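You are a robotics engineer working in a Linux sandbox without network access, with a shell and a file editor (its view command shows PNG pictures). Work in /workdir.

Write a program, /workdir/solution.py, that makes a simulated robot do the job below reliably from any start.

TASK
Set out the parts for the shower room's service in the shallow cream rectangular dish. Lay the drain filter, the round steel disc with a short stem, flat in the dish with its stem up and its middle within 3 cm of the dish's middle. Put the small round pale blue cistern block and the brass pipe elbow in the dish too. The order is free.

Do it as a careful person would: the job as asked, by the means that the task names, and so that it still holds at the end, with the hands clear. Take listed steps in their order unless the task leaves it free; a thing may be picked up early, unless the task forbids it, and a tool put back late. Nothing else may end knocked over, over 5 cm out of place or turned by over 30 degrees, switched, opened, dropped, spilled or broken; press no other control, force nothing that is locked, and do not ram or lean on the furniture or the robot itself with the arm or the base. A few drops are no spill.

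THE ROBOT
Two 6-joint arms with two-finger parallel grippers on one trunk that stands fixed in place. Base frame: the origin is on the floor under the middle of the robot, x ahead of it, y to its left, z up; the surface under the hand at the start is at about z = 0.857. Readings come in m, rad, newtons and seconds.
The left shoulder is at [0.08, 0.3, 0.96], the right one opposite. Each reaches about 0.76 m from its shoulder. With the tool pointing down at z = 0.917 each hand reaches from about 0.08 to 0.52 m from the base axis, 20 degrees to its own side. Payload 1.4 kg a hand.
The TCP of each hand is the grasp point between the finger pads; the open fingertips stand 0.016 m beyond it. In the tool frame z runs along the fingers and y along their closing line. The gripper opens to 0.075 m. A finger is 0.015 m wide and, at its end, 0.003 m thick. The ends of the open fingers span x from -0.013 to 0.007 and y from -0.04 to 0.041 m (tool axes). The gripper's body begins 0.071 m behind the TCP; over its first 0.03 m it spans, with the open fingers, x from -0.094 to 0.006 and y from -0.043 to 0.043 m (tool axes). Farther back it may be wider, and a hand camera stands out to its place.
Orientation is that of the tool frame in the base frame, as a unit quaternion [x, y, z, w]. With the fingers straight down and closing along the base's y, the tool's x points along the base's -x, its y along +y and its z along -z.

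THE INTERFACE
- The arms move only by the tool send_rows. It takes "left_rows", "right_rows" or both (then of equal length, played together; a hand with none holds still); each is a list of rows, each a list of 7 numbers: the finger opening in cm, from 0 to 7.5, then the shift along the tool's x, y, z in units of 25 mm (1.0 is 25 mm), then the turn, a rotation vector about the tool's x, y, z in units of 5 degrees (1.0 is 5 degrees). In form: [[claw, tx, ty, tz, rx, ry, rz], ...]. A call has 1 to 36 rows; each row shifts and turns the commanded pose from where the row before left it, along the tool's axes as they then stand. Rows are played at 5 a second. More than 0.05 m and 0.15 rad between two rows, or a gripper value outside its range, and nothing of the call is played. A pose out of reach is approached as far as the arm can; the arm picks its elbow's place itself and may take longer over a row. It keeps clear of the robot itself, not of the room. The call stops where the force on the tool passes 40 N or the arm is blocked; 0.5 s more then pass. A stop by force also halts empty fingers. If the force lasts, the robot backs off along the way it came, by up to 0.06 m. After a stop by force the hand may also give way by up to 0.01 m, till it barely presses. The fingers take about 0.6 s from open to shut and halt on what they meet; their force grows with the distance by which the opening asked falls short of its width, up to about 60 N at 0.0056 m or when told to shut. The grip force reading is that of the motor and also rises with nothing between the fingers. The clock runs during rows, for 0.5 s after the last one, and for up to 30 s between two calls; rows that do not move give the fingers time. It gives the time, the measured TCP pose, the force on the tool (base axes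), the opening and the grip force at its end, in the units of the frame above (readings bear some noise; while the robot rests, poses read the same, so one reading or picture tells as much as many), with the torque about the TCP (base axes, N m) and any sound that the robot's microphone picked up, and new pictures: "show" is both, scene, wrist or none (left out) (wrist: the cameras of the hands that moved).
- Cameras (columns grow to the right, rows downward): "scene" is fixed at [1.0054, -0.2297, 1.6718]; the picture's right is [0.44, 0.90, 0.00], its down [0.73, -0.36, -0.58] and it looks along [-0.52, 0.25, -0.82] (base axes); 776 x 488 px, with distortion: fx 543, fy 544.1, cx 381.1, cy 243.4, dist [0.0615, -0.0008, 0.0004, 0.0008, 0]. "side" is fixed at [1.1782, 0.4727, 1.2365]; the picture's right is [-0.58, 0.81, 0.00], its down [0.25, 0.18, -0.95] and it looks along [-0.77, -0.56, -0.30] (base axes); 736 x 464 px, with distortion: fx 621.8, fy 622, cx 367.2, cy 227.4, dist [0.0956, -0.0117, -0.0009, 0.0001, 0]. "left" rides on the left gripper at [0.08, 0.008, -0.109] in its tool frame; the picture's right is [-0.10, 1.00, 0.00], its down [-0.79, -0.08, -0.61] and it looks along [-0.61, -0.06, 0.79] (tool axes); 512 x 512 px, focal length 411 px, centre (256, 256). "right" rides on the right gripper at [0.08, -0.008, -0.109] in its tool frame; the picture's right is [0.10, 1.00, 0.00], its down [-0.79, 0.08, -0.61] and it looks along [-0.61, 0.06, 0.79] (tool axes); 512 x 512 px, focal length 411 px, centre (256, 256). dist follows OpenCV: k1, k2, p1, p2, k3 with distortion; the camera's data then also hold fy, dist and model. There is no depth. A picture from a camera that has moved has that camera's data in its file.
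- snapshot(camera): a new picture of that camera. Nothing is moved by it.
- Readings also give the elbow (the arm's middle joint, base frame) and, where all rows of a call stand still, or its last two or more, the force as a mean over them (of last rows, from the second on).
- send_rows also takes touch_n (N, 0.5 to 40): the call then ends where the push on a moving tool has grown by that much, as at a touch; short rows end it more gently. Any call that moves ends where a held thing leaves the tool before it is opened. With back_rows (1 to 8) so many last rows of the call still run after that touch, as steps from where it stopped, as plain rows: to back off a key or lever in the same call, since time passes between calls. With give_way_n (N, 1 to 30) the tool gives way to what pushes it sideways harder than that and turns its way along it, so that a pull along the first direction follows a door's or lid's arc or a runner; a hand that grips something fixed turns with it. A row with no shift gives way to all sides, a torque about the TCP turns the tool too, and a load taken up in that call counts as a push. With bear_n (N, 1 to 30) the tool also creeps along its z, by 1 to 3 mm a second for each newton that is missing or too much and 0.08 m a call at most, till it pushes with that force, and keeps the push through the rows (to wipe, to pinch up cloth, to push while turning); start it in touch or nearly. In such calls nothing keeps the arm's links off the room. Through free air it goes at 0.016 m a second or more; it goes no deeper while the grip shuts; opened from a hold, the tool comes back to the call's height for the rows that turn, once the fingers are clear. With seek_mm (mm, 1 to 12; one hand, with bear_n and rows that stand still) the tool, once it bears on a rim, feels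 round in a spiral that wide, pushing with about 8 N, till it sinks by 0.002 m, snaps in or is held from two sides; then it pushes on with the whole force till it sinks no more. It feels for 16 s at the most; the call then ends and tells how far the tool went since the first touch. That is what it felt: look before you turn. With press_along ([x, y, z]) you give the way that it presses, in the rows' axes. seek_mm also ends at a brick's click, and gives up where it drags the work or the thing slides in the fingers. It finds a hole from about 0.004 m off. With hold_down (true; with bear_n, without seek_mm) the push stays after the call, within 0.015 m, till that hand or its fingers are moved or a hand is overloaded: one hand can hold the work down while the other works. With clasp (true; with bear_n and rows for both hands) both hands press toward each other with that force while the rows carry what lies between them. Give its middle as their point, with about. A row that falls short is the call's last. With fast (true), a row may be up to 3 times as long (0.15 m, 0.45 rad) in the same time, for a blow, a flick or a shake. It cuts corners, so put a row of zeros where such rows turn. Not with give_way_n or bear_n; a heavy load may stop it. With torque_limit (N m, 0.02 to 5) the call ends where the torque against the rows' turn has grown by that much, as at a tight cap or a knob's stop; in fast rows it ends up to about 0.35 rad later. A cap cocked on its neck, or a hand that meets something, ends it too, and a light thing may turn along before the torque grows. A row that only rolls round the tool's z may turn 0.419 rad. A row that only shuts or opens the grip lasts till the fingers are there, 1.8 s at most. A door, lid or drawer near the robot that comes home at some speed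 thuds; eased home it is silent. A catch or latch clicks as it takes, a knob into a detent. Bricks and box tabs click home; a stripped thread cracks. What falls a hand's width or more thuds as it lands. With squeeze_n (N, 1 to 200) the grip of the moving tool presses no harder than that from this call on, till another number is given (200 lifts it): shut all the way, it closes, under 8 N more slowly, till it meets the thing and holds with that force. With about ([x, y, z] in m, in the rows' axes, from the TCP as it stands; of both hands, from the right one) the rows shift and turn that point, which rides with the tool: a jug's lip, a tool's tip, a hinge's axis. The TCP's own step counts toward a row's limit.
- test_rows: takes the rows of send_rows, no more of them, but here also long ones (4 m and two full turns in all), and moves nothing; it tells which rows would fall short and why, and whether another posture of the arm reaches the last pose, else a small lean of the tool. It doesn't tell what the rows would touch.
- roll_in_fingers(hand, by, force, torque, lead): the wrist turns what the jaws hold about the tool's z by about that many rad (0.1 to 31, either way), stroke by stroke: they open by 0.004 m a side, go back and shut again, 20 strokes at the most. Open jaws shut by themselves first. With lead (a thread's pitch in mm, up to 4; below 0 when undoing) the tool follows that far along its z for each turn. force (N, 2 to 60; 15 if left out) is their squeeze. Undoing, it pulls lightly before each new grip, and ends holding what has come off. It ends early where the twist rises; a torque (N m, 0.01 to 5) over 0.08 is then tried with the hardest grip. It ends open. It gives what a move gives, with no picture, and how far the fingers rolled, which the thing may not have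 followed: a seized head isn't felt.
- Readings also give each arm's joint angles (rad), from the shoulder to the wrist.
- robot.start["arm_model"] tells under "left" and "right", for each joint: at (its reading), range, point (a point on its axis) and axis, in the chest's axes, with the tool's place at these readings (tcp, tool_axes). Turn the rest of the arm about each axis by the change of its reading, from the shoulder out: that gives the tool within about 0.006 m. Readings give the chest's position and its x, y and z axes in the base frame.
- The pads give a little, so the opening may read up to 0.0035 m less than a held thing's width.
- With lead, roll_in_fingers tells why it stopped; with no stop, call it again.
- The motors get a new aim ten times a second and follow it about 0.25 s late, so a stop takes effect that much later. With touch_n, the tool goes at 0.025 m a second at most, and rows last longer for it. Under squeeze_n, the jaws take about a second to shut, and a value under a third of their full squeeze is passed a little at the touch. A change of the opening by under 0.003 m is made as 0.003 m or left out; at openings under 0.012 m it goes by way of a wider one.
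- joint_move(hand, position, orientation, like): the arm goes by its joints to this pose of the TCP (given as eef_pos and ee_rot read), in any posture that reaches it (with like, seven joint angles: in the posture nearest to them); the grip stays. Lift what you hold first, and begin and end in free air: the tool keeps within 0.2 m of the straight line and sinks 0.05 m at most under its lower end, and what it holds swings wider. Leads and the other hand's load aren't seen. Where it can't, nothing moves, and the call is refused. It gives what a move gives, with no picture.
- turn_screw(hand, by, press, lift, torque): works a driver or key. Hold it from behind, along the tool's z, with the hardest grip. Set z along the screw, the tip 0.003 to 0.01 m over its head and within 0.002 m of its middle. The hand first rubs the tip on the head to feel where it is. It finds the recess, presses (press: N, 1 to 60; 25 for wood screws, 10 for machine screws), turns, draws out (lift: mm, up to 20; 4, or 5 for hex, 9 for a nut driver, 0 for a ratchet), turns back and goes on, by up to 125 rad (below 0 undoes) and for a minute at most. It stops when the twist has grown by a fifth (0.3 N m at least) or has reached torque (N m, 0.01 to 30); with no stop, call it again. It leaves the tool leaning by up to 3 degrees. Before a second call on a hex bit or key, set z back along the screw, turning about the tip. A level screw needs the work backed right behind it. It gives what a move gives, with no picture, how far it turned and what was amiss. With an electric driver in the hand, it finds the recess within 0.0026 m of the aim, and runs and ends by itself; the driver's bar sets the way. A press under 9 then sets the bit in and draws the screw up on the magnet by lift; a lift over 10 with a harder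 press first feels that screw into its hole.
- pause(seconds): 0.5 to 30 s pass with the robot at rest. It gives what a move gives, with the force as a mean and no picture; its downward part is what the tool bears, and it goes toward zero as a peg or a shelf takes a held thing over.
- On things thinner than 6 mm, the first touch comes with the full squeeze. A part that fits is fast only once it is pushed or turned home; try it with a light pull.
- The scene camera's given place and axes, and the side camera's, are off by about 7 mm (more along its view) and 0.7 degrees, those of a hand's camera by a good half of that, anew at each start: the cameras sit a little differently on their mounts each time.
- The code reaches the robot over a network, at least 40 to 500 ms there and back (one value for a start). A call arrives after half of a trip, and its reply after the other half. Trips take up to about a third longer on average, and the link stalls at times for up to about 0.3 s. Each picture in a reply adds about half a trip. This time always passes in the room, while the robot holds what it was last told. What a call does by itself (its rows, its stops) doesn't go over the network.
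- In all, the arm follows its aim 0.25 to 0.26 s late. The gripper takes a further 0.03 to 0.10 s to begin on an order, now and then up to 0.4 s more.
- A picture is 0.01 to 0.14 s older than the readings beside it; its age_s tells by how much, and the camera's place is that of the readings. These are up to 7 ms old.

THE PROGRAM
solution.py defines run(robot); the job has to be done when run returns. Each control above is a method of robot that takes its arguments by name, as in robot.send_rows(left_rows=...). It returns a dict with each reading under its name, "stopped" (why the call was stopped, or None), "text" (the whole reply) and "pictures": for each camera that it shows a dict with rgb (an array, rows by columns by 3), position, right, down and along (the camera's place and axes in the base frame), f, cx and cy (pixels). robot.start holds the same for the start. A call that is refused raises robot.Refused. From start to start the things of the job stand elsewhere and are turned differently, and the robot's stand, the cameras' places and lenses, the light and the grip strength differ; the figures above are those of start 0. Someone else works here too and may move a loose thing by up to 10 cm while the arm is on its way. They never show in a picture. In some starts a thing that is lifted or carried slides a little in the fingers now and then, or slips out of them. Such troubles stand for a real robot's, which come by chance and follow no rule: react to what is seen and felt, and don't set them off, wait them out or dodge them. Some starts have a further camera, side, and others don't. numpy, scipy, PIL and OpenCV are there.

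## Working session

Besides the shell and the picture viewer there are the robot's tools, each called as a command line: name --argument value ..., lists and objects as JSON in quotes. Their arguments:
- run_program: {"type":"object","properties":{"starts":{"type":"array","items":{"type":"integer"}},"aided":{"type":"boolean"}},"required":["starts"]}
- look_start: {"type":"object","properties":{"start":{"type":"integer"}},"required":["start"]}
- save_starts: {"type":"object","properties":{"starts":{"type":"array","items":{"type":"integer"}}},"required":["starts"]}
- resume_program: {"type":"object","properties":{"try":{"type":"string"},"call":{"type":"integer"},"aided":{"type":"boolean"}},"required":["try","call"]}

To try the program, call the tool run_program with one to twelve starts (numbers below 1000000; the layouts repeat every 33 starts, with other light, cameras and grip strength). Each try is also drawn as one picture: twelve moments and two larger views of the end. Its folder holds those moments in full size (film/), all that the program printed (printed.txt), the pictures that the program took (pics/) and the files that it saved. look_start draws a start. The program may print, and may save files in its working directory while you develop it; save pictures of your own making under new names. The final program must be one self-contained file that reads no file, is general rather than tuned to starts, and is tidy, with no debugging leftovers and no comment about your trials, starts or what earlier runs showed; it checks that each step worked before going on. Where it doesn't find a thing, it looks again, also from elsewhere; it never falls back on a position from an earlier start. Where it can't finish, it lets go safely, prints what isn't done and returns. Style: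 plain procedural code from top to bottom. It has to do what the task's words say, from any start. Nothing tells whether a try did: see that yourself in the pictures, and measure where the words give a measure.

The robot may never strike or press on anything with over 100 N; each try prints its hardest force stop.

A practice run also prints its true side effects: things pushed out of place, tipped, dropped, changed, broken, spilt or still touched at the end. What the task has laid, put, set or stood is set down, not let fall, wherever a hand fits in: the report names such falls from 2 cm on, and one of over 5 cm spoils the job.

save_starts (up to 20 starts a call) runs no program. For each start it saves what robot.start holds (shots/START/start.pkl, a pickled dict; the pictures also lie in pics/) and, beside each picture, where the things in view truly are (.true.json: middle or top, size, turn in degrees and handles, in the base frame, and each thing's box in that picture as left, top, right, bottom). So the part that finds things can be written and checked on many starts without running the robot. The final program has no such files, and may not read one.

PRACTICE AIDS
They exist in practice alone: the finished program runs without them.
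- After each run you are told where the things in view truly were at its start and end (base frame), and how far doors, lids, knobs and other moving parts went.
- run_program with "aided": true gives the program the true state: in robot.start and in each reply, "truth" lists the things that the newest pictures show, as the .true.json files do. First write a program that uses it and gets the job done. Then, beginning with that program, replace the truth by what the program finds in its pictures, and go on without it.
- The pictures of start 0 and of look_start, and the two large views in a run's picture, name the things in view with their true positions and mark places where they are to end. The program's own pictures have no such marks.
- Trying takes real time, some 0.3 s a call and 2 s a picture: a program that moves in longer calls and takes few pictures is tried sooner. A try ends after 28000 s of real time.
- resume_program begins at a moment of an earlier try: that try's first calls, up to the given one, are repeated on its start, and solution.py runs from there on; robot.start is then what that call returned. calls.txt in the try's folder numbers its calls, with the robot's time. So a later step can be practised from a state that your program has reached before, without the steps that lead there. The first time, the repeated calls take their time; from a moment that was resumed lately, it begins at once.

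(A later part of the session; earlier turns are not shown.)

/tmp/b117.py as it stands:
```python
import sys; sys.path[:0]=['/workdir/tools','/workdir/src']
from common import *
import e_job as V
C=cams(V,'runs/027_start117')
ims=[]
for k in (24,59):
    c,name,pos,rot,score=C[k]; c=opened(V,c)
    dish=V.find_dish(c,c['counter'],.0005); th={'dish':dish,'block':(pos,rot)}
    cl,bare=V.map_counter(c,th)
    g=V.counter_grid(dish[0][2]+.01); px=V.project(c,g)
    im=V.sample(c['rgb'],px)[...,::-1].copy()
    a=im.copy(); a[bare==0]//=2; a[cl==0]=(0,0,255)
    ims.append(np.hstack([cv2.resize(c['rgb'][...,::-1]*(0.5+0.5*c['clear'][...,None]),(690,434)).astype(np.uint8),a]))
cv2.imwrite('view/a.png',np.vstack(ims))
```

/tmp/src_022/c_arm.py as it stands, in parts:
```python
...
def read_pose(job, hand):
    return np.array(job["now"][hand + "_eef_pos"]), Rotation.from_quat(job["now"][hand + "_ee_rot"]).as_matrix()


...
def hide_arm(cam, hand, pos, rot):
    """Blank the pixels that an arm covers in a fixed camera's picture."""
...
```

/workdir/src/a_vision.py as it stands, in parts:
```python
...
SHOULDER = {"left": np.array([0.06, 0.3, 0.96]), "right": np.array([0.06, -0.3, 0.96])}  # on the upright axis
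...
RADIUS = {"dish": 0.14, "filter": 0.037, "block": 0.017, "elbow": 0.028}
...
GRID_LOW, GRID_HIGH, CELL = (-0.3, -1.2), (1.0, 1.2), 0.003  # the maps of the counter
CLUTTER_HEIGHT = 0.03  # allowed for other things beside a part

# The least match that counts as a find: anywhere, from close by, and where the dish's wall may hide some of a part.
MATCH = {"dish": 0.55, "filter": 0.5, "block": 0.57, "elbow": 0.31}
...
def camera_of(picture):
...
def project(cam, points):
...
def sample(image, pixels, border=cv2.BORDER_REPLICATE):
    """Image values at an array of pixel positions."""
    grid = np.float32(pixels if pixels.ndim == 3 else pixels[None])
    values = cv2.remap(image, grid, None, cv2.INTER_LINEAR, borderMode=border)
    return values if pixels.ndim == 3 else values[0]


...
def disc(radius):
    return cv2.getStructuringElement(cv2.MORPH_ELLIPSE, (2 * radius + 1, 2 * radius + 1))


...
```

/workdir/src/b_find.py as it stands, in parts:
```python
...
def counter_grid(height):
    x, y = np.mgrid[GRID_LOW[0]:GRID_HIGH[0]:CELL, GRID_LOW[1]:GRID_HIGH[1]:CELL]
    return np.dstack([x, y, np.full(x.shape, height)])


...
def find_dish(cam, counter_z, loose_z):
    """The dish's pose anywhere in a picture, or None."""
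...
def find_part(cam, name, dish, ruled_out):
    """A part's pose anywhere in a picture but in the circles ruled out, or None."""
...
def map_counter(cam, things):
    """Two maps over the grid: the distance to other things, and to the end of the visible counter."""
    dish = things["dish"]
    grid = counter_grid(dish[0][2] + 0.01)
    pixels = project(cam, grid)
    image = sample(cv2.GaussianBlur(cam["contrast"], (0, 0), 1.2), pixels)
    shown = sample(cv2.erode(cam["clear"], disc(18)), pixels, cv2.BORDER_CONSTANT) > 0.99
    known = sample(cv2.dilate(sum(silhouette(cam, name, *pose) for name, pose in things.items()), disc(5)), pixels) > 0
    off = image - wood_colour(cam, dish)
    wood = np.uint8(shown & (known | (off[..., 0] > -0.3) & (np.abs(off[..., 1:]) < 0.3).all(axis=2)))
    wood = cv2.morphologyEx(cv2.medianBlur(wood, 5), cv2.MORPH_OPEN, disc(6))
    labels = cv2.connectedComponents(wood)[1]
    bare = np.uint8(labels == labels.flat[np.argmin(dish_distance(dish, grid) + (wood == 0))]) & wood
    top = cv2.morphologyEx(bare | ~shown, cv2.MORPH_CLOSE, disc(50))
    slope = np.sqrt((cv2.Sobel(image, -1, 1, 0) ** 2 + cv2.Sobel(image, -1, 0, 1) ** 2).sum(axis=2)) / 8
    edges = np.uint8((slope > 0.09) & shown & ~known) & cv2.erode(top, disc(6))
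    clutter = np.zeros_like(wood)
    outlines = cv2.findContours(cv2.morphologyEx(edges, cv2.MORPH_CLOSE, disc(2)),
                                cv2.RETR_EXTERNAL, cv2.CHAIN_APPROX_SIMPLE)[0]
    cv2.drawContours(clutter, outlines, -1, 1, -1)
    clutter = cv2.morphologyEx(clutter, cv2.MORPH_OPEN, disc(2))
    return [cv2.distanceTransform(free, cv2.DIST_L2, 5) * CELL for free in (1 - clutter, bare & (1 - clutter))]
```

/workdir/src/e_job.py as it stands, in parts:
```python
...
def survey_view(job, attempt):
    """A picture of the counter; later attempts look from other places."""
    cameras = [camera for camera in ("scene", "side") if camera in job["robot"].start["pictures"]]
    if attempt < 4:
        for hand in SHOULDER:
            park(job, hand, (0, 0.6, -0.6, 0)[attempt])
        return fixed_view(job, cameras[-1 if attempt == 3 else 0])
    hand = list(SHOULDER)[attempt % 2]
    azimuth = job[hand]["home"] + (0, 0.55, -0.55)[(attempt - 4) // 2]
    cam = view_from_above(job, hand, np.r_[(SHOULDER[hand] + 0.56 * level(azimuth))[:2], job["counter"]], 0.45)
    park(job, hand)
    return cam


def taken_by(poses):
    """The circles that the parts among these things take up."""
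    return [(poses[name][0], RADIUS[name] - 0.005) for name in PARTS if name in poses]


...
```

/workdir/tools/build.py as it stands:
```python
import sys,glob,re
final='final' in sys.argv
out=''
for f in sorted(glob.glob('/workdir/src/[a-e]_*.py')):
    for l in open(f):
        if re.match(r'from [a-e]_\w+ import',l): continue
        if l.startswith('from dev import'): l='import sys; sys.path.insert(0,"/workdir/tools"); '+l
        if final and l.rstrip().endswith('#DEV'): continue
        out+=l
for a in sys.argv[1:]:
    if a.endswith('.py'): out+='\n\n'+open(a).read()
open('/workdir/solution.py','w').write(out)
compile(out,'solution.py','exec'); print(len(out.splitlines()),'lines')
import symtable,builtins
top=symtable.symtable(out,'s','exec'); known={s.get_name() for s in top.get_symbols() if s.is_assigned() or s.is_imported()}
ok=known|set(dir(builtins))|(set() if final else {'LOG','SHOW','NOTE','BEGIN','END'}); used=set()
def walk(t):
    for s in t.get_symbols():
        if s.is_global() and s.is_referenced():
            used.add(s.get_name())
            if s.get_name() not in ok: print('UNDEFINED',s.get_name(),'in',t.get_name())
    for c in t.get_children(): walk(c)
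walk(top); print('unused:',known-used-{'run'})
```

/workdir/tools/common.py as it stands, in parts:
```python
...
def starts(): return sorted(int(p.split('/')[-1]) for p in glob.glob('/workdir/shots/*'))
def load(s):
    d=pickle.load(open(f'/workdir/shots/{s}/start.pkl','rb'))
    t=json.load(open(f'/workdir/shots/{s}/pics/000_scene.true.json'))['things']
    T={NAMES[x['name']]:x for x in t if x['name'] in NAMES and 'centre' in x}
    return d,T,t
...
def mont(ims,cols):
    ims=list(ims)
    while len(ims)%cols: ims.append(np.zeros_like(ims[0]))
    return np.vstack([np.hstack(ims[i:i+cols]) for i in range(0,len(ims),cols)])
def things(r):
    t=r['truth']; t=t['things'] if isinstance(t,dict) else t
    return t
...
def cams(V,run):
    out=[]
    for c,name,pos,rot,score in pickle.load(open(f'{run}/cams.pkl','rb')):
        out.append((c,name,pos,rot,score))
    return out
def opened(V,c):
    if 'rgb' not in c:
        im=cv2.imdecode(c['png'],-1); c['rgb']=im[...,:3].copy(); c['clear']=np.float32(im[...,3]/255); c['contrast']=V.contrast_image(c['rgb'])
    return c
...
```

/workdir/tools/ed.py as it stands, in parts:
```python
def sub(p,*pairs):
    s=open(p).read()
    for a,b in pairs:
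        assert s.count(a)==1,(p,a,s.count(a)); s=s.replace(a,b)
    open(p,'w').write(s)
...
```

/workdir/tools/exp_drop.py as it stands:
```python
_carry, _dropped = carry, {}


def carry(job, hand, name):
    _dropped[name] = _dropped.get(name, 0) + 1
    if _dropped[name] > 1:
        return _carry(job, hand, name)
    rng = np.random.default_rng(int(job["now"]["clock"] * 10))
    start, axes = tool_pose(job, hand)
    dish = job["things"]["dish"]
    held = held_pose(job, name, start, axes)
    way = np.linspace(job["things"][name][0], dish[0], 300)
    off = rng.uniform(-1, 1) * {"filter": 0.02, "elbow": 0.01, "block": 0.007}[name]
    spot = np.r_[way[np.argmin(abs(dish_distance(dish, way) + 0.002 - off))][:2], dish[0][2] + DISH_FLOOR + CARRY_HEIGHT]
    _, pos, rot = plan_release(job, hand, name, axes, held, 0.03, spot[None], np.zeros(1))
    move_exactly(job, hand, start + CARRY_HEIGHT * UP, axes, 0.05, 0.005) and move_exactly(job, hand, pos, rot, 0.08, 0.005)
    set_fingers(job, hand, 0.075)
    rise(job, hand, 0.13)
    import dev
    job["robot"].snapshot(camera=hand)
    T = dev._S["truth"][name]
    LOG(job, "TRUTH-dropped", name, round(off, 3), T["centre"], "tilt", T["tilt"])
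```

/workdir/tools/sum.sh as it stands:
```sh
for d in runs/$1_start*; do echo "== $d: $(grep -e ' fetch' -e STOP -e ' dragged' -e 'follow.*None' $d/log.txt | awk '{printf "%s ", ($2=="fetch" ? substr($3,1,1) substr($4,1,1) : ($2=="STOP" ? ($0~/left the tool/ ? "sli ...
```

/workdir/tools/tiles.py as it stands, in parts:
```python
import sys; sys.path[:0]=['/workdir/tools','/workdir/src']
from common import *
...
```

View /workdir/view/a.png

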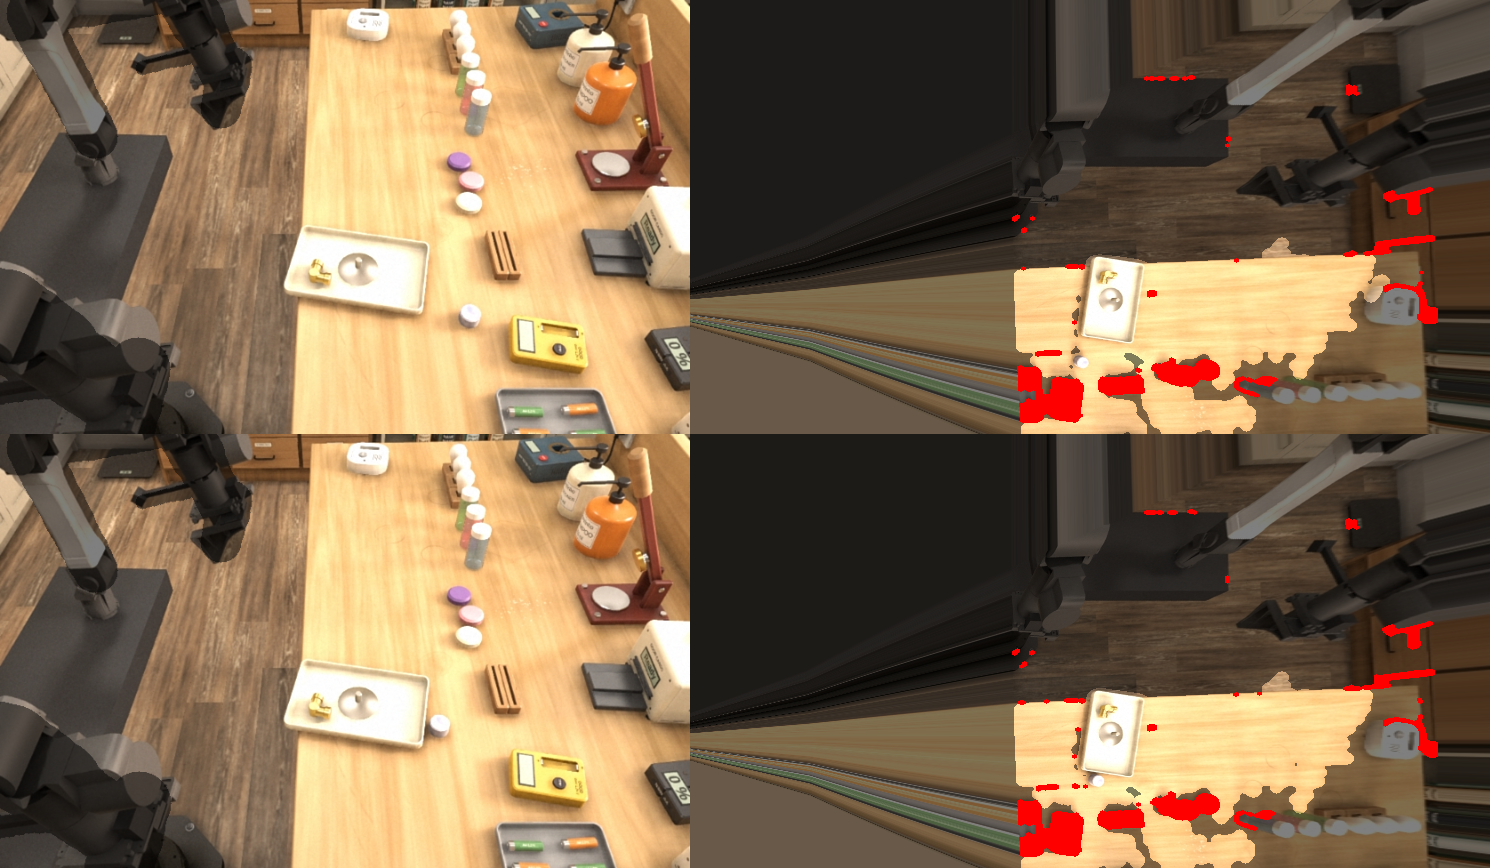

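```bash
cd /workdir && export OMP_NUM_THREADS=1 OPENBLAS_NUM_THREADS=1 && ls shots | sort -n | tr '\n' ' ' && python3 - <<'E'
import json
t=json.load(open('/workdir/shots/18/pics/000_scene.true.json'))['things']
print(len(t))
for x in t[:60]: print({k:x[k] for k in x if k!='handles'})
E
```

```text
0 1 2 3 4 5 6 7 8 9 10 11 12 13 14 15 16 17 18 19 33 34 35 36 37 38 39 40 41 42 43 44 45 46 47 48 49 50 51 52 10
{'name': 'drain hair trap', 'centre': [0.654, 0.281, 0.875], 'size': [0.074, 0.074, 0.03], 'yaw': -145.0, 'tilt': 0, 'foot_top_z': [0.86, 0.89], 'box': [528, 251, 574, 285]}
{'name': 'cream welcome tray', 'top': [0.603, 0.062, 0.865], 'size': [0.224, 0.134], 'yaw': -9.0}
{'name': 'cistern block', 'centre': [0.788, -0.029, 0.872], 'size': [0.034, 0.034, 0.024], 'yaw': 21.0, 'tilt': 0, 'foot_top_z': [0.86, 0.884], 'box': [451, 408, 477, 441]}
{'name': 'cream welcome tray', 'centre': [0.603, 0.062, 0.87], 'size': [0.24, 0.15, 0.02], 'yaw': -9.0, 'tilt': 0, 'foot_top_z': [0.86, 0.88], 'box': [355, 239, 512, 383]}
{'name': 'brass elbow', 'centre': [0.615, -0.131, 0.871], 'size': [0.052, 0.049, 0.025], 'yaw': 168.0, 'tilt': 0, 'foot_top_z': [0.859, 0.884], 'box': [311, 355, 340, 392]}
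{'name': 'spare soaps drawer', 'centre': [0.69, 0.115, 0.685], 'moves': 'slides', 'axis': [-1.0, -0.05, 0.0], 'now': 0.0, 'shut_open': [0.0, 0.304]}
{'name': 'sewing things drawer', 'centre': [0.718, -0.466, 0.685], 'moves': 'slides', 'axis': [-1.0, -0.05, 0.0], 'now': 0.0, 'shut_open': [0.0, 0.304]}
{'name': 'plain soap round', 'centre': [0.812, 0.352, 0.869], 'size': [0.05, 0.05, 0.018], 'yaw': 93.0, 'tilt': 0, 'foot_top_z': [0.86, 0.878], 'box': [644, 291, 680, 320]}
{'name': 'plain soap round', 'centre': [0.818, 0.232, 0.869], 'size': [0.05, 0.05, 0.018], 'yaw': 93.0, 'tilt': 0, 'foot_top_z': [0.86, 0.878], 'box': [594, 329, 632, 362]}
{'name': 'plain soap round', 'centre': [0.83, 0.292, 0.869], 'size': [0.05, 0.05, 0.018], 'yaw': 93.0, 'tilt': 0, 'foot_top_z': [0.86, 0.878], 'box': [628, 316, 666, 347]}
```

```bash
cd /workdir && export OMP_NUM_THREADS=1 OPENBLAS_NUM_THREADS=1 && cat > /tmp/clut.py <<'E'
import sys; sys.path[:0]=['/workdir/tools','/workdir/src']
from common import *
import e_job as V
from e_job import *
items=[]
def comps(cam,things,tag):
    dish=things['dish']
    cl,bare=V.map_counter(cam,things)
    grid = counter_grid(dish[0][2] + 0.01); pixels = project(cam, grid)
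    image = sample(cv2.GaussianBlur(cam["contrast"], (0, 0), 1.2), pixels)
    slope = np.sqrt((cv2.Sobel(image, -1, 1, 0) ** 2 + cv2.Sobel(image, -1, 0, 1) ** 2).sum(axis=2)) / 8
    sb=np.sqrt((cv2.Sobel(image[...,0], -1, 1, 0) ** 2 + cv2.Sobel(image[...,0], -1, 0, 1) ** 2)) / 8
    im=V.sample(cam['rgb'],pixels)[...,::-1].copy()
    n,lab=cv2.connectedComponents(np.uint8(cl==0))
    dist=np.min([np.linalg.norm(grid[...,:2]-s[:2],axis=2) for s in SHOULDER.values()],axis=0)
    near=np.min([np.linalg.norm(grid[...,:2]-p[0][:2],axis=2)-RADIUS[k] for k,p in things.items()],axis=0)
    for k in range(1,n):
        m=lab==k
        if near[m].min()>0.09: continue
        r,c=np.argwhere(m).mean(axis=0)
        a=im.copy(); cv2.drawContours(a,cv2.findContours(cv2.dilate(np.uint8(m),disc(2)),0,1)[0],-1,(0,0,255),1)
        t=cv2.resize(cv2.getRectSubPix(a,(45,45),(c,r)),(90,90))
        l=f"{slope[m].max():.2f} {sb[m].max():.2f}"
        cv2.putText(t,l,(1,10),0,0.38,(0,0,0),1); cv2.putText(t,str(tag),(1,86),0,0.38,(0,0,0),1)
        items.append((slope[m].max(),t))
import pickle,os
if not os.path.exists('/tmp/scenes.pkl'):
    S=[]
    for s in starts():
        d,T,t=load(s)
        c=V.camera_of(d['pictures']['scene'])
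        for h in V.SHOULDER: V.hide_arm(c,h,*V.read_pose({'now':d},h))
        dish=V.find_dish(c,.857,.01)
        if not dish: continue
        th={'dish':dish}
        for n in V.PARTS:
            r=V.find_part(c,n,dish,V.taken_by(th))
            if r: th[n]=r
        S.append((s,c,th))
    C=cams(V,'runs/027_start117')
    c,name,pos,rot,score=C[24]; c=opened(V,c)
    S.append((117,c,{'dish':V.find_dish(c,c['counter'],.0005),'block':(pos,rot)}))
    pickle.dump(S,open('/tmp/scenes.pkl','wb'))
for s,c,th in pickle.load(open('/tmp/scenes.pkl','rb')): comps(c,th,s)
items.sort(key=lambda x:x[0]); print(len(items))
cv2.imwrite('view/a.png',mont([t for _,t in items[:160]],16))
E
time python3 /tmp/clut.py
```

```text
194
real	4m53.231s
user	4m51.124s
sys	0m2.623s
```

View /workdir/view/a.png

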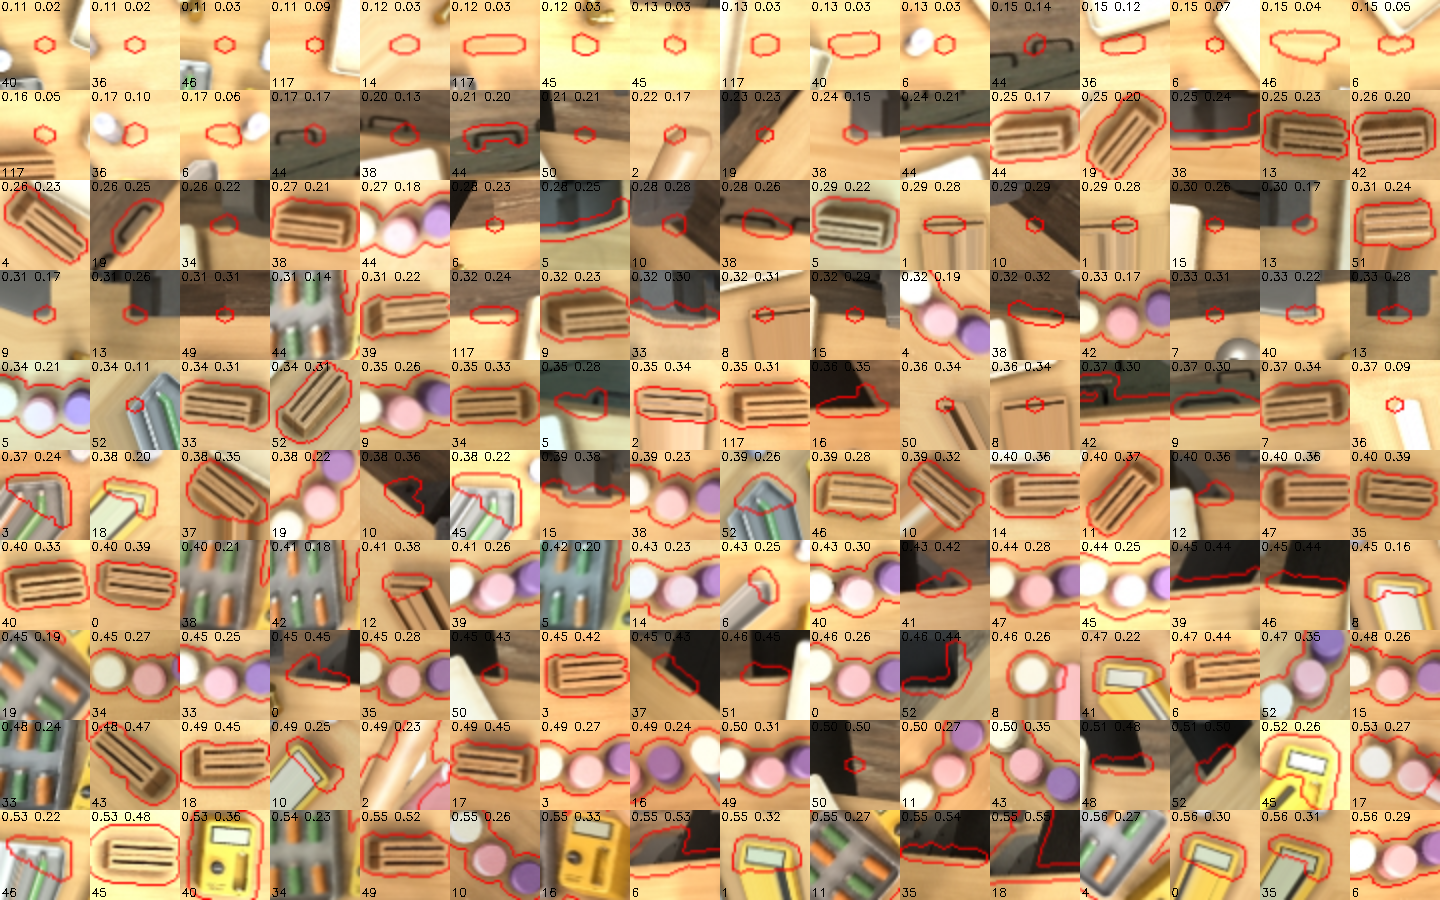

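```bash
cd /workdir && export OMP_NUM_THREADS=1 OPENBLAS_NUM_THREADS=1 && cp -r src /tmp/src_027 && python3 - <<'E'
import sys; sys.path.insert(0,'tools')
from ed import *
sub('src/b_find.py',
('''    clutter = cv2.morphologyEx(clutter, cv2.MORPH_OPEN, disc(2))
    return [cv2.distanceTransform(free, cv2.DIST_L2, 5) * CELL for free in (1 - clutter, bare & (1 - clutter))]
''','''    patches = cv2.connectedComponents(cv2.morphologyEx(clutter, cv2.MORPH_OPEN, disc(2)))[1]
    free = np.uint8(~np.isin(patches, patches[(patches > 0) & (slope > GRAIN_SLOPE)]))
    bare = cv2.morphologyEx(bare, cv2.MORPH_CLOSE, disc(4))
    return [cv2.distanceTransform(area, cv2.DIST_L2, 5) * CELL for area in (free, bare & free)]
'''))
sub('src/a_vision.py',
('''CLUTTER_HEIGHT = 0.03  # allowed for other things beside a part
''','''CLUTTER_HEIGHT = 0.03  # allowed for other things beside a part
GRAIN_SLOPE = 0.2  # their edges are sharper than this; the wood's grain and shadows are not
'''))
E
python3 /tmp/b117.py
```

```text
(no output)
```

View /workdir/view/a.png

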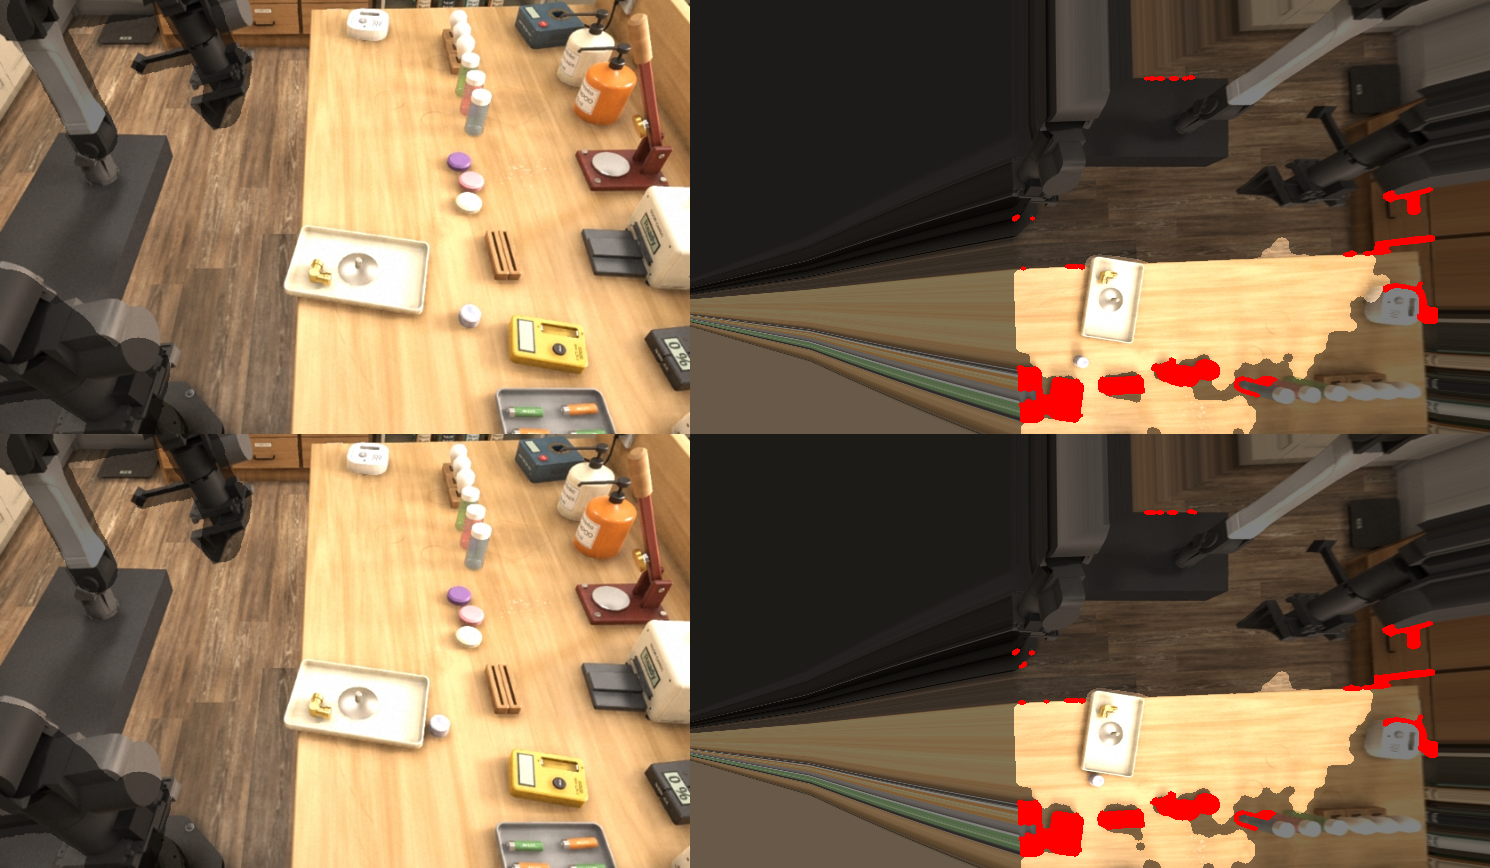

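```bash
cd /workdir && python3 tools/build.py tools/exp_drop.py
```

```text
1394 lines
unused: set()
```

run_program --starts '[13,14,15,49]' --aided true

```text
start 13: the program ran to its end; ended at 345 s after 142 calls; force stops 0; side effects: none; picture: runs/028_start13/film.png
truly, at the start (base frame, m): drain hair trap middle [0.601, 0.287, 0.867], turned 16.0 degrees; cream welcome tray top [0.57, -0.027, 0.856], turned 176.0 degrees; cistern block middle [0.72, -0.182, 0.864], turned 112.0 degrees; cream welcome tray middle [0.57, -0.027, 0.862], turned 176.0 degrees; brass elbow middle [0.644, -0.311, 0.863], turned 94.0 degrees; rechargeable cell middle [0.768, -0.341, 0.862], turned -97.0 degrees; rechargeable cell middle [0.771, -0.309, 0.862], turned -97.0 degrees; rechargeable cell middle [0.764, -0.378, 0.862], turned -99.0 degrees; sewing things drawer middle [0.602, -0.569, 0.676], slid to 0.0 (shut 0.0, open 0.304); cell tray middle [0.807, -0.344, 0.861], turned -95.0 degrees; plain soap round middle [0.809, 0.228, 0.861], turned 85.0 degrees; spare soaps drawer middle [0.655, 0.011, 0.676], slid to 0.0 (shut 0.0, open 0.304); plain soap round middle [0.818, 0.167, 0.861], turned 85.0 degrees; plain soap round middle [0.798, 0.108, 0.861], turned 85.0 degrees
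truly, at the end (base frame, m): drain hair trap middle [0.568, -0.016, 0.871], turned -22.0 degrees; cream welcome tray top [0.57, -0.019, 0.856], turned 178.0 degrees; cistern block middle [0.628, -0.064, 0.873], turned 179.0 degrees; cream welcome tray middle [0.57, -0.019, 0.862], turned 178.0 degrees; brass elbow middle [0.662, -0.031, 0.869], turned 54.0 degrees
truly, parts that move: sewing things drawer slides from 0 (shut) to 304 (open) mm: 0 at the start, 0 to 0 on the way, 0 at the end; spare soaps drawer slides from 0 (shut) to 304 (open) mm: 0 at the start, 0 to 0 on the way, 0 at the end; cell test key slides from 0 (shut) to 3 (open) mm: -0 at the start, -0 to -0 on the way, -0 at the end; door keys drawer slides from 0 (shut) to 304 (open) mm: 0 at the start, 0 to 0 on the way, 0 at the end

start 14: the program ran to its end; ended at 341 s after 133 calls; force stops 0; side effects: cistern block was let fall 3 cm into its place; picture: runs/028_start14/film.png
truly, at the start (base frame, m): drain hair trap middle [0.671, 0.244, 0.881], turned 22.0 degrees; cream welcome tray top [0.656, -0.029, 0.871], turned -1.0 degrees; cistern block middle [0.717, -0.229, 0.878], turned 121.0 degrees; cream welcome tray middle [0.656, -0.029, 0.876], turned -1.0 degrees; brass elbow middle [0.636, -0.304, 0.877], turned 141.0 degrees; plain soap round middle [0.779, 0.285, 0.875], turned 91.0 degrees; sewing things drawer middle [0.654, -0.528, 0.691], slid to 0.0 (shut 0.0, open 0.304); rechargeable cell middle [0.795, -0.285, 0.877], turned -91.0 degrees; rechargeable cell middle [0.796, -0.322, 0.877], turned -93.0 degrees; rechargeable cell middle [0.795, -0.253, 0.877], turned -91.0 degrees; spare soaps drawer middle [0.648, 0.054, 0.691], slid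 to 0.0 (shut 0.0, open 0.304); plain soap round middle [0.794, 0.225, 0.875], turned 91.0 degrees; plain soap round middle [0.78, 0.165, 0.875], turned 91.0 degrees; cell tray middle [0.834, -0.284, 0.875], turned -89.0 degrees; flat key middle [0.821, -0.402, 0.87], turned 111.0 degrees; travel bottle middle [0.828, 0.396, 0.915], turned 91.0 degrees
truly, at the end (base frame, m): drain hair trap middle [0.662, -0.023, 0.885], turned 14.0 degrees; cream welcome tray top [0.656, -0.029, 0.871], turned -1.0 degrees; cistern block middle [0.755, -0.076, 0.882], turned 28.0 degrees; cream welcome tray middle [0.656, -0.029, 0.876], turned -1.0 degrees; brass elbow middle [0.655, -0.07, 0.881], turned -140.0 degrees
truly, parts that move: sewing things drawer slides from 0 (shut) to 304 (open) mm: 0 at the start, 0 to 0 on the way, 0 at the end; spare soaps drawer slides from 0 (shut) to 304 (open) mm: 0 at the start, 0 to 0 on the way, 0 at the end; cell test key slides from 0 (shut) to 3 (open) mm: -0 at the start, -0 to -0 on the way, -0 at the end

start 15: the program ran to its end; ended at 423 s after 188 calls; force stops 0; side effects: none; picture: runs/028_start15/film.png
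truly, at the start (base frame, m): drain hair trap middle [0.646, 0.197, 0.875], turned 43.0 degrees; cream welcome tray top [0.575, 0.03, 0.864], turned 174.0 degrees; cistern block middle [0.707, -0.283, 0.872], turned 29.0 degrees; cream welcome tray middle [0.575, 0.03, 0.87], turned 174.0 degrees; brass elbow middle [0.555, -0.106, 0.871], turned -55.0 degrees; rechargeable cell middle [0.785, -0.321, 0.871], turned -97.0 degrees; rechargeable cell middle [0.782, -0.353, 0.871], turned -97.0 degrees; rechargeable cell middle [0.779, -0.389, 0.871], turned -99.0 degrees; sewing things drawer middle [0.616, -0.58, 0.684], slid to 0.0 (shut 0.0, open 0.304); cell tray middle [0.821, -0.356, 0.869], turned -95.0 degrees; plain soap round middle [0.825, 0.216, 0.869], turned 85.0 degrees; flat key middle [0.795, -0.472, 0.863], turned 105.0 degrees
truly, at the end (base frame, m): drain hair trap middle [0.581, 0.077, 0.879], turned 49.0 degrees; cream welcome tray top [0.572, 0.077, 0.864], turned 170.0 degrees; cistern block middle [0.515, 0.085, 0.881], turned 43.0 degrees; cream welcome tray middle [0.572, 0.077, 0.87], turned 170.0 degrees; brass elbow middle [0.546, 0.033, 0.875], turned -133.0 degrees
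truly, parts that move: sewing things drawer slides from 0 (shut) to 304 (open) mm: 0 at the start, 0 to 0 on the way, 0 at the end; spare soaps drawer slides from 0 (shut) to 304 (open) mm: 0 at the start, 0 to 0 on the way, 0 at the end; door keys drawer slides from 0 (shut) to 304 (open) mm: 0 at the start, 0 to 0 on the way, 0 at the end; cell test key slides from 0 (shut) to 3 (open) mm: -0 at the start, -0 to -0 on the way, -0 at the end

start 49: the program ran to its end; ended at 562 s after 239 calls; force stops 0; side effects: none; picture: runs/028_start49/film.png
truly, at the start (base frame, m): drain hair trap middle [0.545, 0.311, 0.873], turned -179.0 degrees; cream welcome tray top [0.623, 0.082, 0.863], turned 84.0 degrees; cistern block middle [0.711, -0.123, 0.87], turned -77.0 degrees; cream welcome tray middle [0.623, 0.082, 0.868], turned 84.0 degrees; brass elbow middle [0.629, -0.093, 0.869], turned -146.0 degrees; sewing things drawer middle [0.648, -0.463, 0.683], slid to 0.0 (shut 0.0, open 0.304); rechargeable cell middle [0.789, -0.256, 0.869], turned -93.0 degrees; rechargeable cell middle [0.789, -0.219, 0.869], turned -91.0 degrees; rechargeable cell middle [0.789, -0.187, 0.869], turned -91.0 degrees; spare cells drawer middle [0.634, 0.701, 0.683], slid to 0.0 (shut 0.0, open 0.304); flat key middle [0.815, -0.336, 0.862], turned 111.0 degrees; alarm test key middle [0.58, 0.885, 0.895], slid to -0.0 (shut 0.0, open 0.003); cell tray middle [0.828, -0.219, 0.867], turned -89.0 degrees; bamboo toothbrush middle [0.84, -0.408, 0.866], turned 87.0 degrees; smoke alarm middle [0.594, 0.899, 0.875], turned -99.0 degrees
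truly, at the end (base frame, m): drain hair trap middle [0.627, 0.088, 0.877], turned -131.0 degrees; cream welcome tray top [0.623, 0.085, 0.863], turned 84.0 degrees; cistern block middle [0.662, 0.016, 0.879], turned 17.0 degrees; cream welcome tray middle [0.623, 0.085, 0.868], turned 84.0 degrees; brass elbow middle [0.588, 0.015, 0.883], turned -167.0 degrees
truly, parts that move: sewing things drawer slides from 0 (shut) to 304 (open) mm: 0 at the start, 0 to 0 on the way, 0 at the end; spare cells drawer slides from 0 (shut) to 304 (open) mm: 0 at the start, 0 to 0 on the way, 0 at the end; alarm test key slides from 0 (shut) to 3 (open) mm: -0 at the start, -0 to -0 on the way, -0 at the end; spare soaps drawer slides from 0 (shut) to 304 (open) mm: 0 at the start, 0 to 0 on the way, 0 at the end; cell test key slides from 0 (shut) to 3 (open) mm: -0 at the start, -0 to -0 on the way, -0 at the end; door keys drawer slides from 0 (shut) to 304 (open) mm: 0 at the start, 0 to 0 on the way, 0 at the end
```

```bash
cd /workdir && sh tools/sum.sh 028; for s in 13 15 49; do echo == $s; grep -e ' fetch' -e dishcheck -e TRUTH -e ' closed' -e ' drag' -e ' lies' runs/028_start$s/log.txt | cut -c1-160 | tail -50; done; cat tools/dishmove.py
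```

```text
== runs/028_start13: fl fr er er br 
48 TRUTH-dropped filter 0.01 [0.579, 0.076, 0.878] tilt 19 180 TRUTH-dropped elbow 0.005 [0.598, -0.104, 0.871] tilt 103 317 TRUTH-dropped block -0.005 [0.628, -0.064, 0.873] tilt 90 345 TRUTH OK filter 2,-3 h4 tilt0 | elbow -92,9 h-12 tilt148 | block -60,43 h-2 tilt90 345 END {'elbow', 'filter', 'block'} 
== runs/028_start14: fl fl follow fr er er br 
50 TRUTH-dropped filter -0.007 [0.662, 0.018, 0.895] tilt 16 229 TRUTH-dropped elbow -0.007 [0.663, -0.083, 0.884] tilt 45 321 TRUTH-dropped block -0.005 [0.755, -0.076, 0.882] tilt 180 341 TRUTH OK filter 6,6 h4 tilt0 | elbow -0,-41 h3 tilt0 | block 100,-45 h4 tilt180 341 END {'block', 'filter', 'elbow'} 
== runs/028_start15: fl fl er br er br br 
44 TRUTH-dropped filter -0.019 [0.594, 0.071, 0.888] tilt 15 165 TRUTH-dropped elbow -0.004 [0.564, -0.024, 0.884] tilt 26 229 TRUTH-dropped block -0.0 [0.608, -0.085, 0.877] tilt 90 423 TRUTH OK filter -9,-2 h4 tilt0 | elbow 18,48 h3 tilt0 | block 58,2 h-3 tilt90 423 END {'block', 'elbow', 'filter'} 
== runs/028_start49: fl fl er er dragged er dragged br br follow br dragged er br 
47 TRUTH-dropped filter -0.007 [0.585, 0.204, 0.893] tilt 0 178 TRUTH-dropped elbow 0.005 [0.647, -0.057, 0.879] tilt 43 341 TRUTH-dropped block 0.003 [0.687, -0.068, 0.875] tilt 90 561 TRUTH OK filter 3,-4 h4 tilt0 | elbow -73,27 h-2 tilt90 | block -65,-46 h3 tilt90 561 END {'block', 'filter', 'elbow'} 
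== 13
7 fetch filter left
20  dishcheck [0. 2. 0.] 0.8 0.8
36  closed 0.0111 29.0
48 TRUTH-dropped filter 0.01 [0.579, 0.076, 0.878] tilt 19
50  dishcheck [0. 2. 0.] 0.74 0.74
56  dishcheck [0. 2. 0.] 0.74 0.74
62  dishcheck [0. 2. 0.] 0.74 0.74
69 fetch filter right
80  dishcheck [ 6. -0.  0.] 0.63 0.63
106  closed 0.0106 28.5
113  dishcheck [-0. -5.  0.] 0.48 0.49
124  dishcheck [0. 2. 0.] 0.71 0.71
124  lies filter [ 3.5 -3.8  4.9] tilt 0.6
130 fetch elbow right
143  dishcheck [0. 2. 0.] 0.72 0.72
143  lies filter [ 3.7 -3.6  5.2] tilt 1.0
169  closed 0.0435 28.4
180 TRUTH-dropped elbow 0.005 [0.598, -0.104, 0.871] tilt 103
183  dishcheck [0. 2. 0.] 0.65 0.65
183  lies filter [ 3.7 -3.4  5.2] tilt 1.1
183  lies elbow [-31.2  76.   24.3] tilt 98.2
199 fetch elbow right
213  dishcheck [0. 2. 0.] 0.63 0.63
213  lies filter [ 3.7 -3.4  5.1] tilt 0.9
238  closed 0.0179 29.7
244  dishcheck [0. 2. 0.] 0.52 0.52
255  dishcheck [ 1. 10.  0.] 0.67 0.67
255  lies filter [ 3.9 -2.   5. ] tilt 0.7
255  lies elbow [-95.5   8.1  14.8] tilt 0.0
270 fetch block right
278  dishcheck [ 0.  2. -0.] 0.72 0.72
278  lies filter [ 4.  -2.   5.2] tilt 1.1
278  lies elbow [-92.7   2.6  24.2] tilt 50.3
306  closed 0.033 28.9
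317 TRUTH-dropped block -0.005 [0.628, -0.064, 0.873] tilt 90
319  dishcheck [ 0.  2. -0.] 0.7 0.7
335  dishcheck [ 0.  2. -0.] 0.61 0.61
335  lies filter [ 3.8 -2.   5. ] tilt 0.7
335  lies elbow [-81.2   4.5  29.5] tilt 51.7
335  lies block [-59.2  42.1  20.9] tilt 90.1
345 TRUTH OK filter 2,-3 h4 tilt0 | elbow -92,9 h-12 tilt148 | block -60,43 h-2 tilt90
== 15
80  dishcheck [ 0. -0.  0.] 0.79 0.8
87  dishcheck [ 0. -0.  0.] 0.67 0.67
105  closed 0.0108 27.2
110  dishcheck [ 0. -0.  0.] 0.63 0.64
121  dishcheck [ 0. -0.  0.] 0.78 0.78
121  lies filter [-6.3  0.8  5. ] tilt 0.8
126 fetch elbow right
139  dishcheck [0. 0. 0.] 0.86 0.86
139  lies filter [-6.4  1.6  4.7] tilt 0.3
157  closed 0.0198 27.2
165 TRUTH-dropped elbow -0.004 [0.564, -0.024, 0.884] tilt 26
167  dishcheck [0. 0. 0.] 0.77 0.8
175  dishcheck [0. 0. 0.] 0.79 0.83
175  lies filter [-6.5  1.2  4.6] tilt 0.2
175  lies elbow [-4.5 41.2 14.8] tilt 0.1
184 fetch block right
192  dishcheck [ 0. -0. -0.] 0.81 0.81
200  dishcheck [ 0. -0. -0.] 0.78 0.82
200  lies filter [-6.4  1.3  4.8] tilt 0.4
200  lies elbow [-3.8 41.4 14.8] tilt 0.1
219  closed 0.033 25.3
229 TRUTH-dropped block -0.0 [0.608, -0.085, 0.877] tilt 90
231  dishcheck [ 0. -0. -0.] 0.77 0.81
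240  dishcheck [ 0. -0. -0.] 0.78 0.83
255  dishcheck [ 0. -0. -0.] 0.78 0.81
255  lies filter [-6.2  1.1  4.9] tilt 0.6
255  lies elbow [ 3.  55.2 22.6] tilt 24.1
272 fetch elbow right
279  dishcheck [ 0. -0.  0.] 0.82 0.82
287  dishcheck [ 0. -0.  0.] 0.79 0.82
287  lies filter [-6.5  1.3  4.6] tilt 0.1
287  lies elbow [-3.2 41.6 14.8] tilt 0.1
296 fetch block right
303  dishcheck [0. 0. 0.] 0.82 0.82
312  dishcheck [0. 0. 0.] 0.78 0.83
312  lies filter [-6.7  1.3  4.6] tilt 0.2
312  lies elbow [ 4.1 54.  23. ] tilt 25.5
340  closed 0.0332 26.0
349  dishcheck [-4. 48.  0.] 0.7 0.18
367 fetch block right
375  dishcheck [1. 2. 0.] 0.84 0.84
375  lies filter [-7.6 -1.7  4.7] tilt 0.3
375  lies elbow [16.4 48.2 14.8] tilt 0.1
398  closed 0.0236 27.0
404  dishcheck [1. 2. 0.] 0.67 0.68
414  dishcheck [ 0. -0.  0.] 0.81 0.84
414  lies filter [-7.6 -1.8  4.7] tilt 0.3
414  lies elbow [16.1 47.8 14.8] tilt 0.1
414  lies block [57.5  1.8 20.9] tilt 90.1
423 TRUTH OK filter -9,-2 h4 tilt0 | elbow 18,48 h3 tilt0 | block 58,2 h-3 tilt90
== 49
188  dishcheck [ 0. -0.  0.] 0.81 0.81
197  dishcheck [ 0. -0.  0.] 0.81 0.81
197  lies filter [ 2.5 -2.1  5.5] tilt 1.6
206 fetch elbow right
219  dishcheck [-1. -3.  0.] 0.8 0.8
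219  lies filter [ 2.2 -1.7  5.2] tilt 1.1
224  drag right elbow cost 0.2 [16. 48.  0.] across 1.5 pull [-0.037 -0.047 -0.   ] spare 0.025 body 0.052 dist 0.62
249    dragged [ 2.3 -2.5 -9.6]
255 fetch elbow right
267  dishcheck [-1. -3.  0.] 0.79 0.79
267  lies filter [ 1.6 -2.3  5. ] tilt 0.8
271  drag right elbow cost 0.3 [24. 48.  0.] across 1.5 pull [-0.029 -0.053 -0.   ] spare 0.021 body 0.051 dist 0.628
295    dragged [  0.2  -2.5 -10.4]
302 fetch block right
315  dishcheck [0. 0. 0.] 0.86 0.86
315  lies filter [ 1.7 -2.4  4.9] tilt 0.6
332  closed 0.0329 26.1
341 TRUTH-dropped block 0.003 [0.687, -0.068, 0.875] tilt 90
344  dishcheck [0. 0. 0.] 0.84 0.84
349  dishcheck [0. 0. 0.] 0.84 0.84
356  dishcheck [0. 0. 0.] 0.83 0.83
356  lies filter [ 0.7 -0.6  5.9] tilt 2.2
363 fetch block right
376  dishcheck [ 0. -0.  0.] 0.83 0.83
376  lies filter [ 1.9 -2.5  4.9] tilt 0.6
393 fetch block right
406  dishcheck [0. 0. 0.] 0.83 0.83
406  lies filter [ 1.6 -2.5  5. ] tilt 0.7
414  drag right block cost 0.9 [ 32.  62. -30.] across 1.5 pull [-0.011 -0.059 -0.   ] spare 0.024 body 0.02 dist 0.67
432    dragged [ 3.5  1.8 -7.5]
440 fetch elbow right
452  dishcheck [0. 0. 0.] 0.86 0.86
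452  lies filter [ 1.8 -2.5  4.9] tilt 0.6
474  closed 0.0214 27.3
482  dishcheck [-1. -3.  0.] 0.72 0.72
492  dishcheck [-1. -3.  0.] 0.87 0.87
492  lies filter [ 1.5 -2.3  5. ] tilt 0.8
492  lies elbow [-74.5  30.6  23.2] tilt 90.2
501 fetch block right
509  dishcheck [-1. -3.  0.] 0.87 0.87
509  lies filter [ 1.5 -2.2  5.1] tilt 0.9
509  lies elbow [-74.5  30.6  23.2] tilt 90.1
529  closed 0.0232 26.6
534  dishcheck [-1. -3.  0.] 0.72 0.72
545  dishcheck [ 0.  0. -0.] 0.87 0.87
553  dishcheck [-1. -3.  0.] 0.87 0.87
553  lies filter [ 1.7 -2.4  4.8] tilt 0.4
553  lies elbow [-74.8  29.9  23.1] tilt 90.0
553  lies block [-65.8 -42.7  20.9] tilt 90.0
561 TRUTH OK filter 3,-4 h4 tilt0 | elbow -73,27 h-2 tilt90 | block -65,-46 h3 tilt90
import sys; sys.path[:0]=['/workdir/tools']
from common import *
for run in sys.argv[1:]:
    print(run); last={}
    for k,(c,*_) in enumerate(cams(None,run)):
        for n,x in c['truth'].items():
            v=np.r_[x['centre'],x['yaw']*.002*(n=='dish'),x['tilt']*.001]
            if n in last and np.abs(v-last[n]).max()>.003: print('  ',k,'t',round(c['t']),n,x['centre'],'yaw',x['yaw'],'tilt',x['tilt'],'moved',round(np.linalg.norm((v-last[n])[:2])*1000))
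            last[n]=v
```

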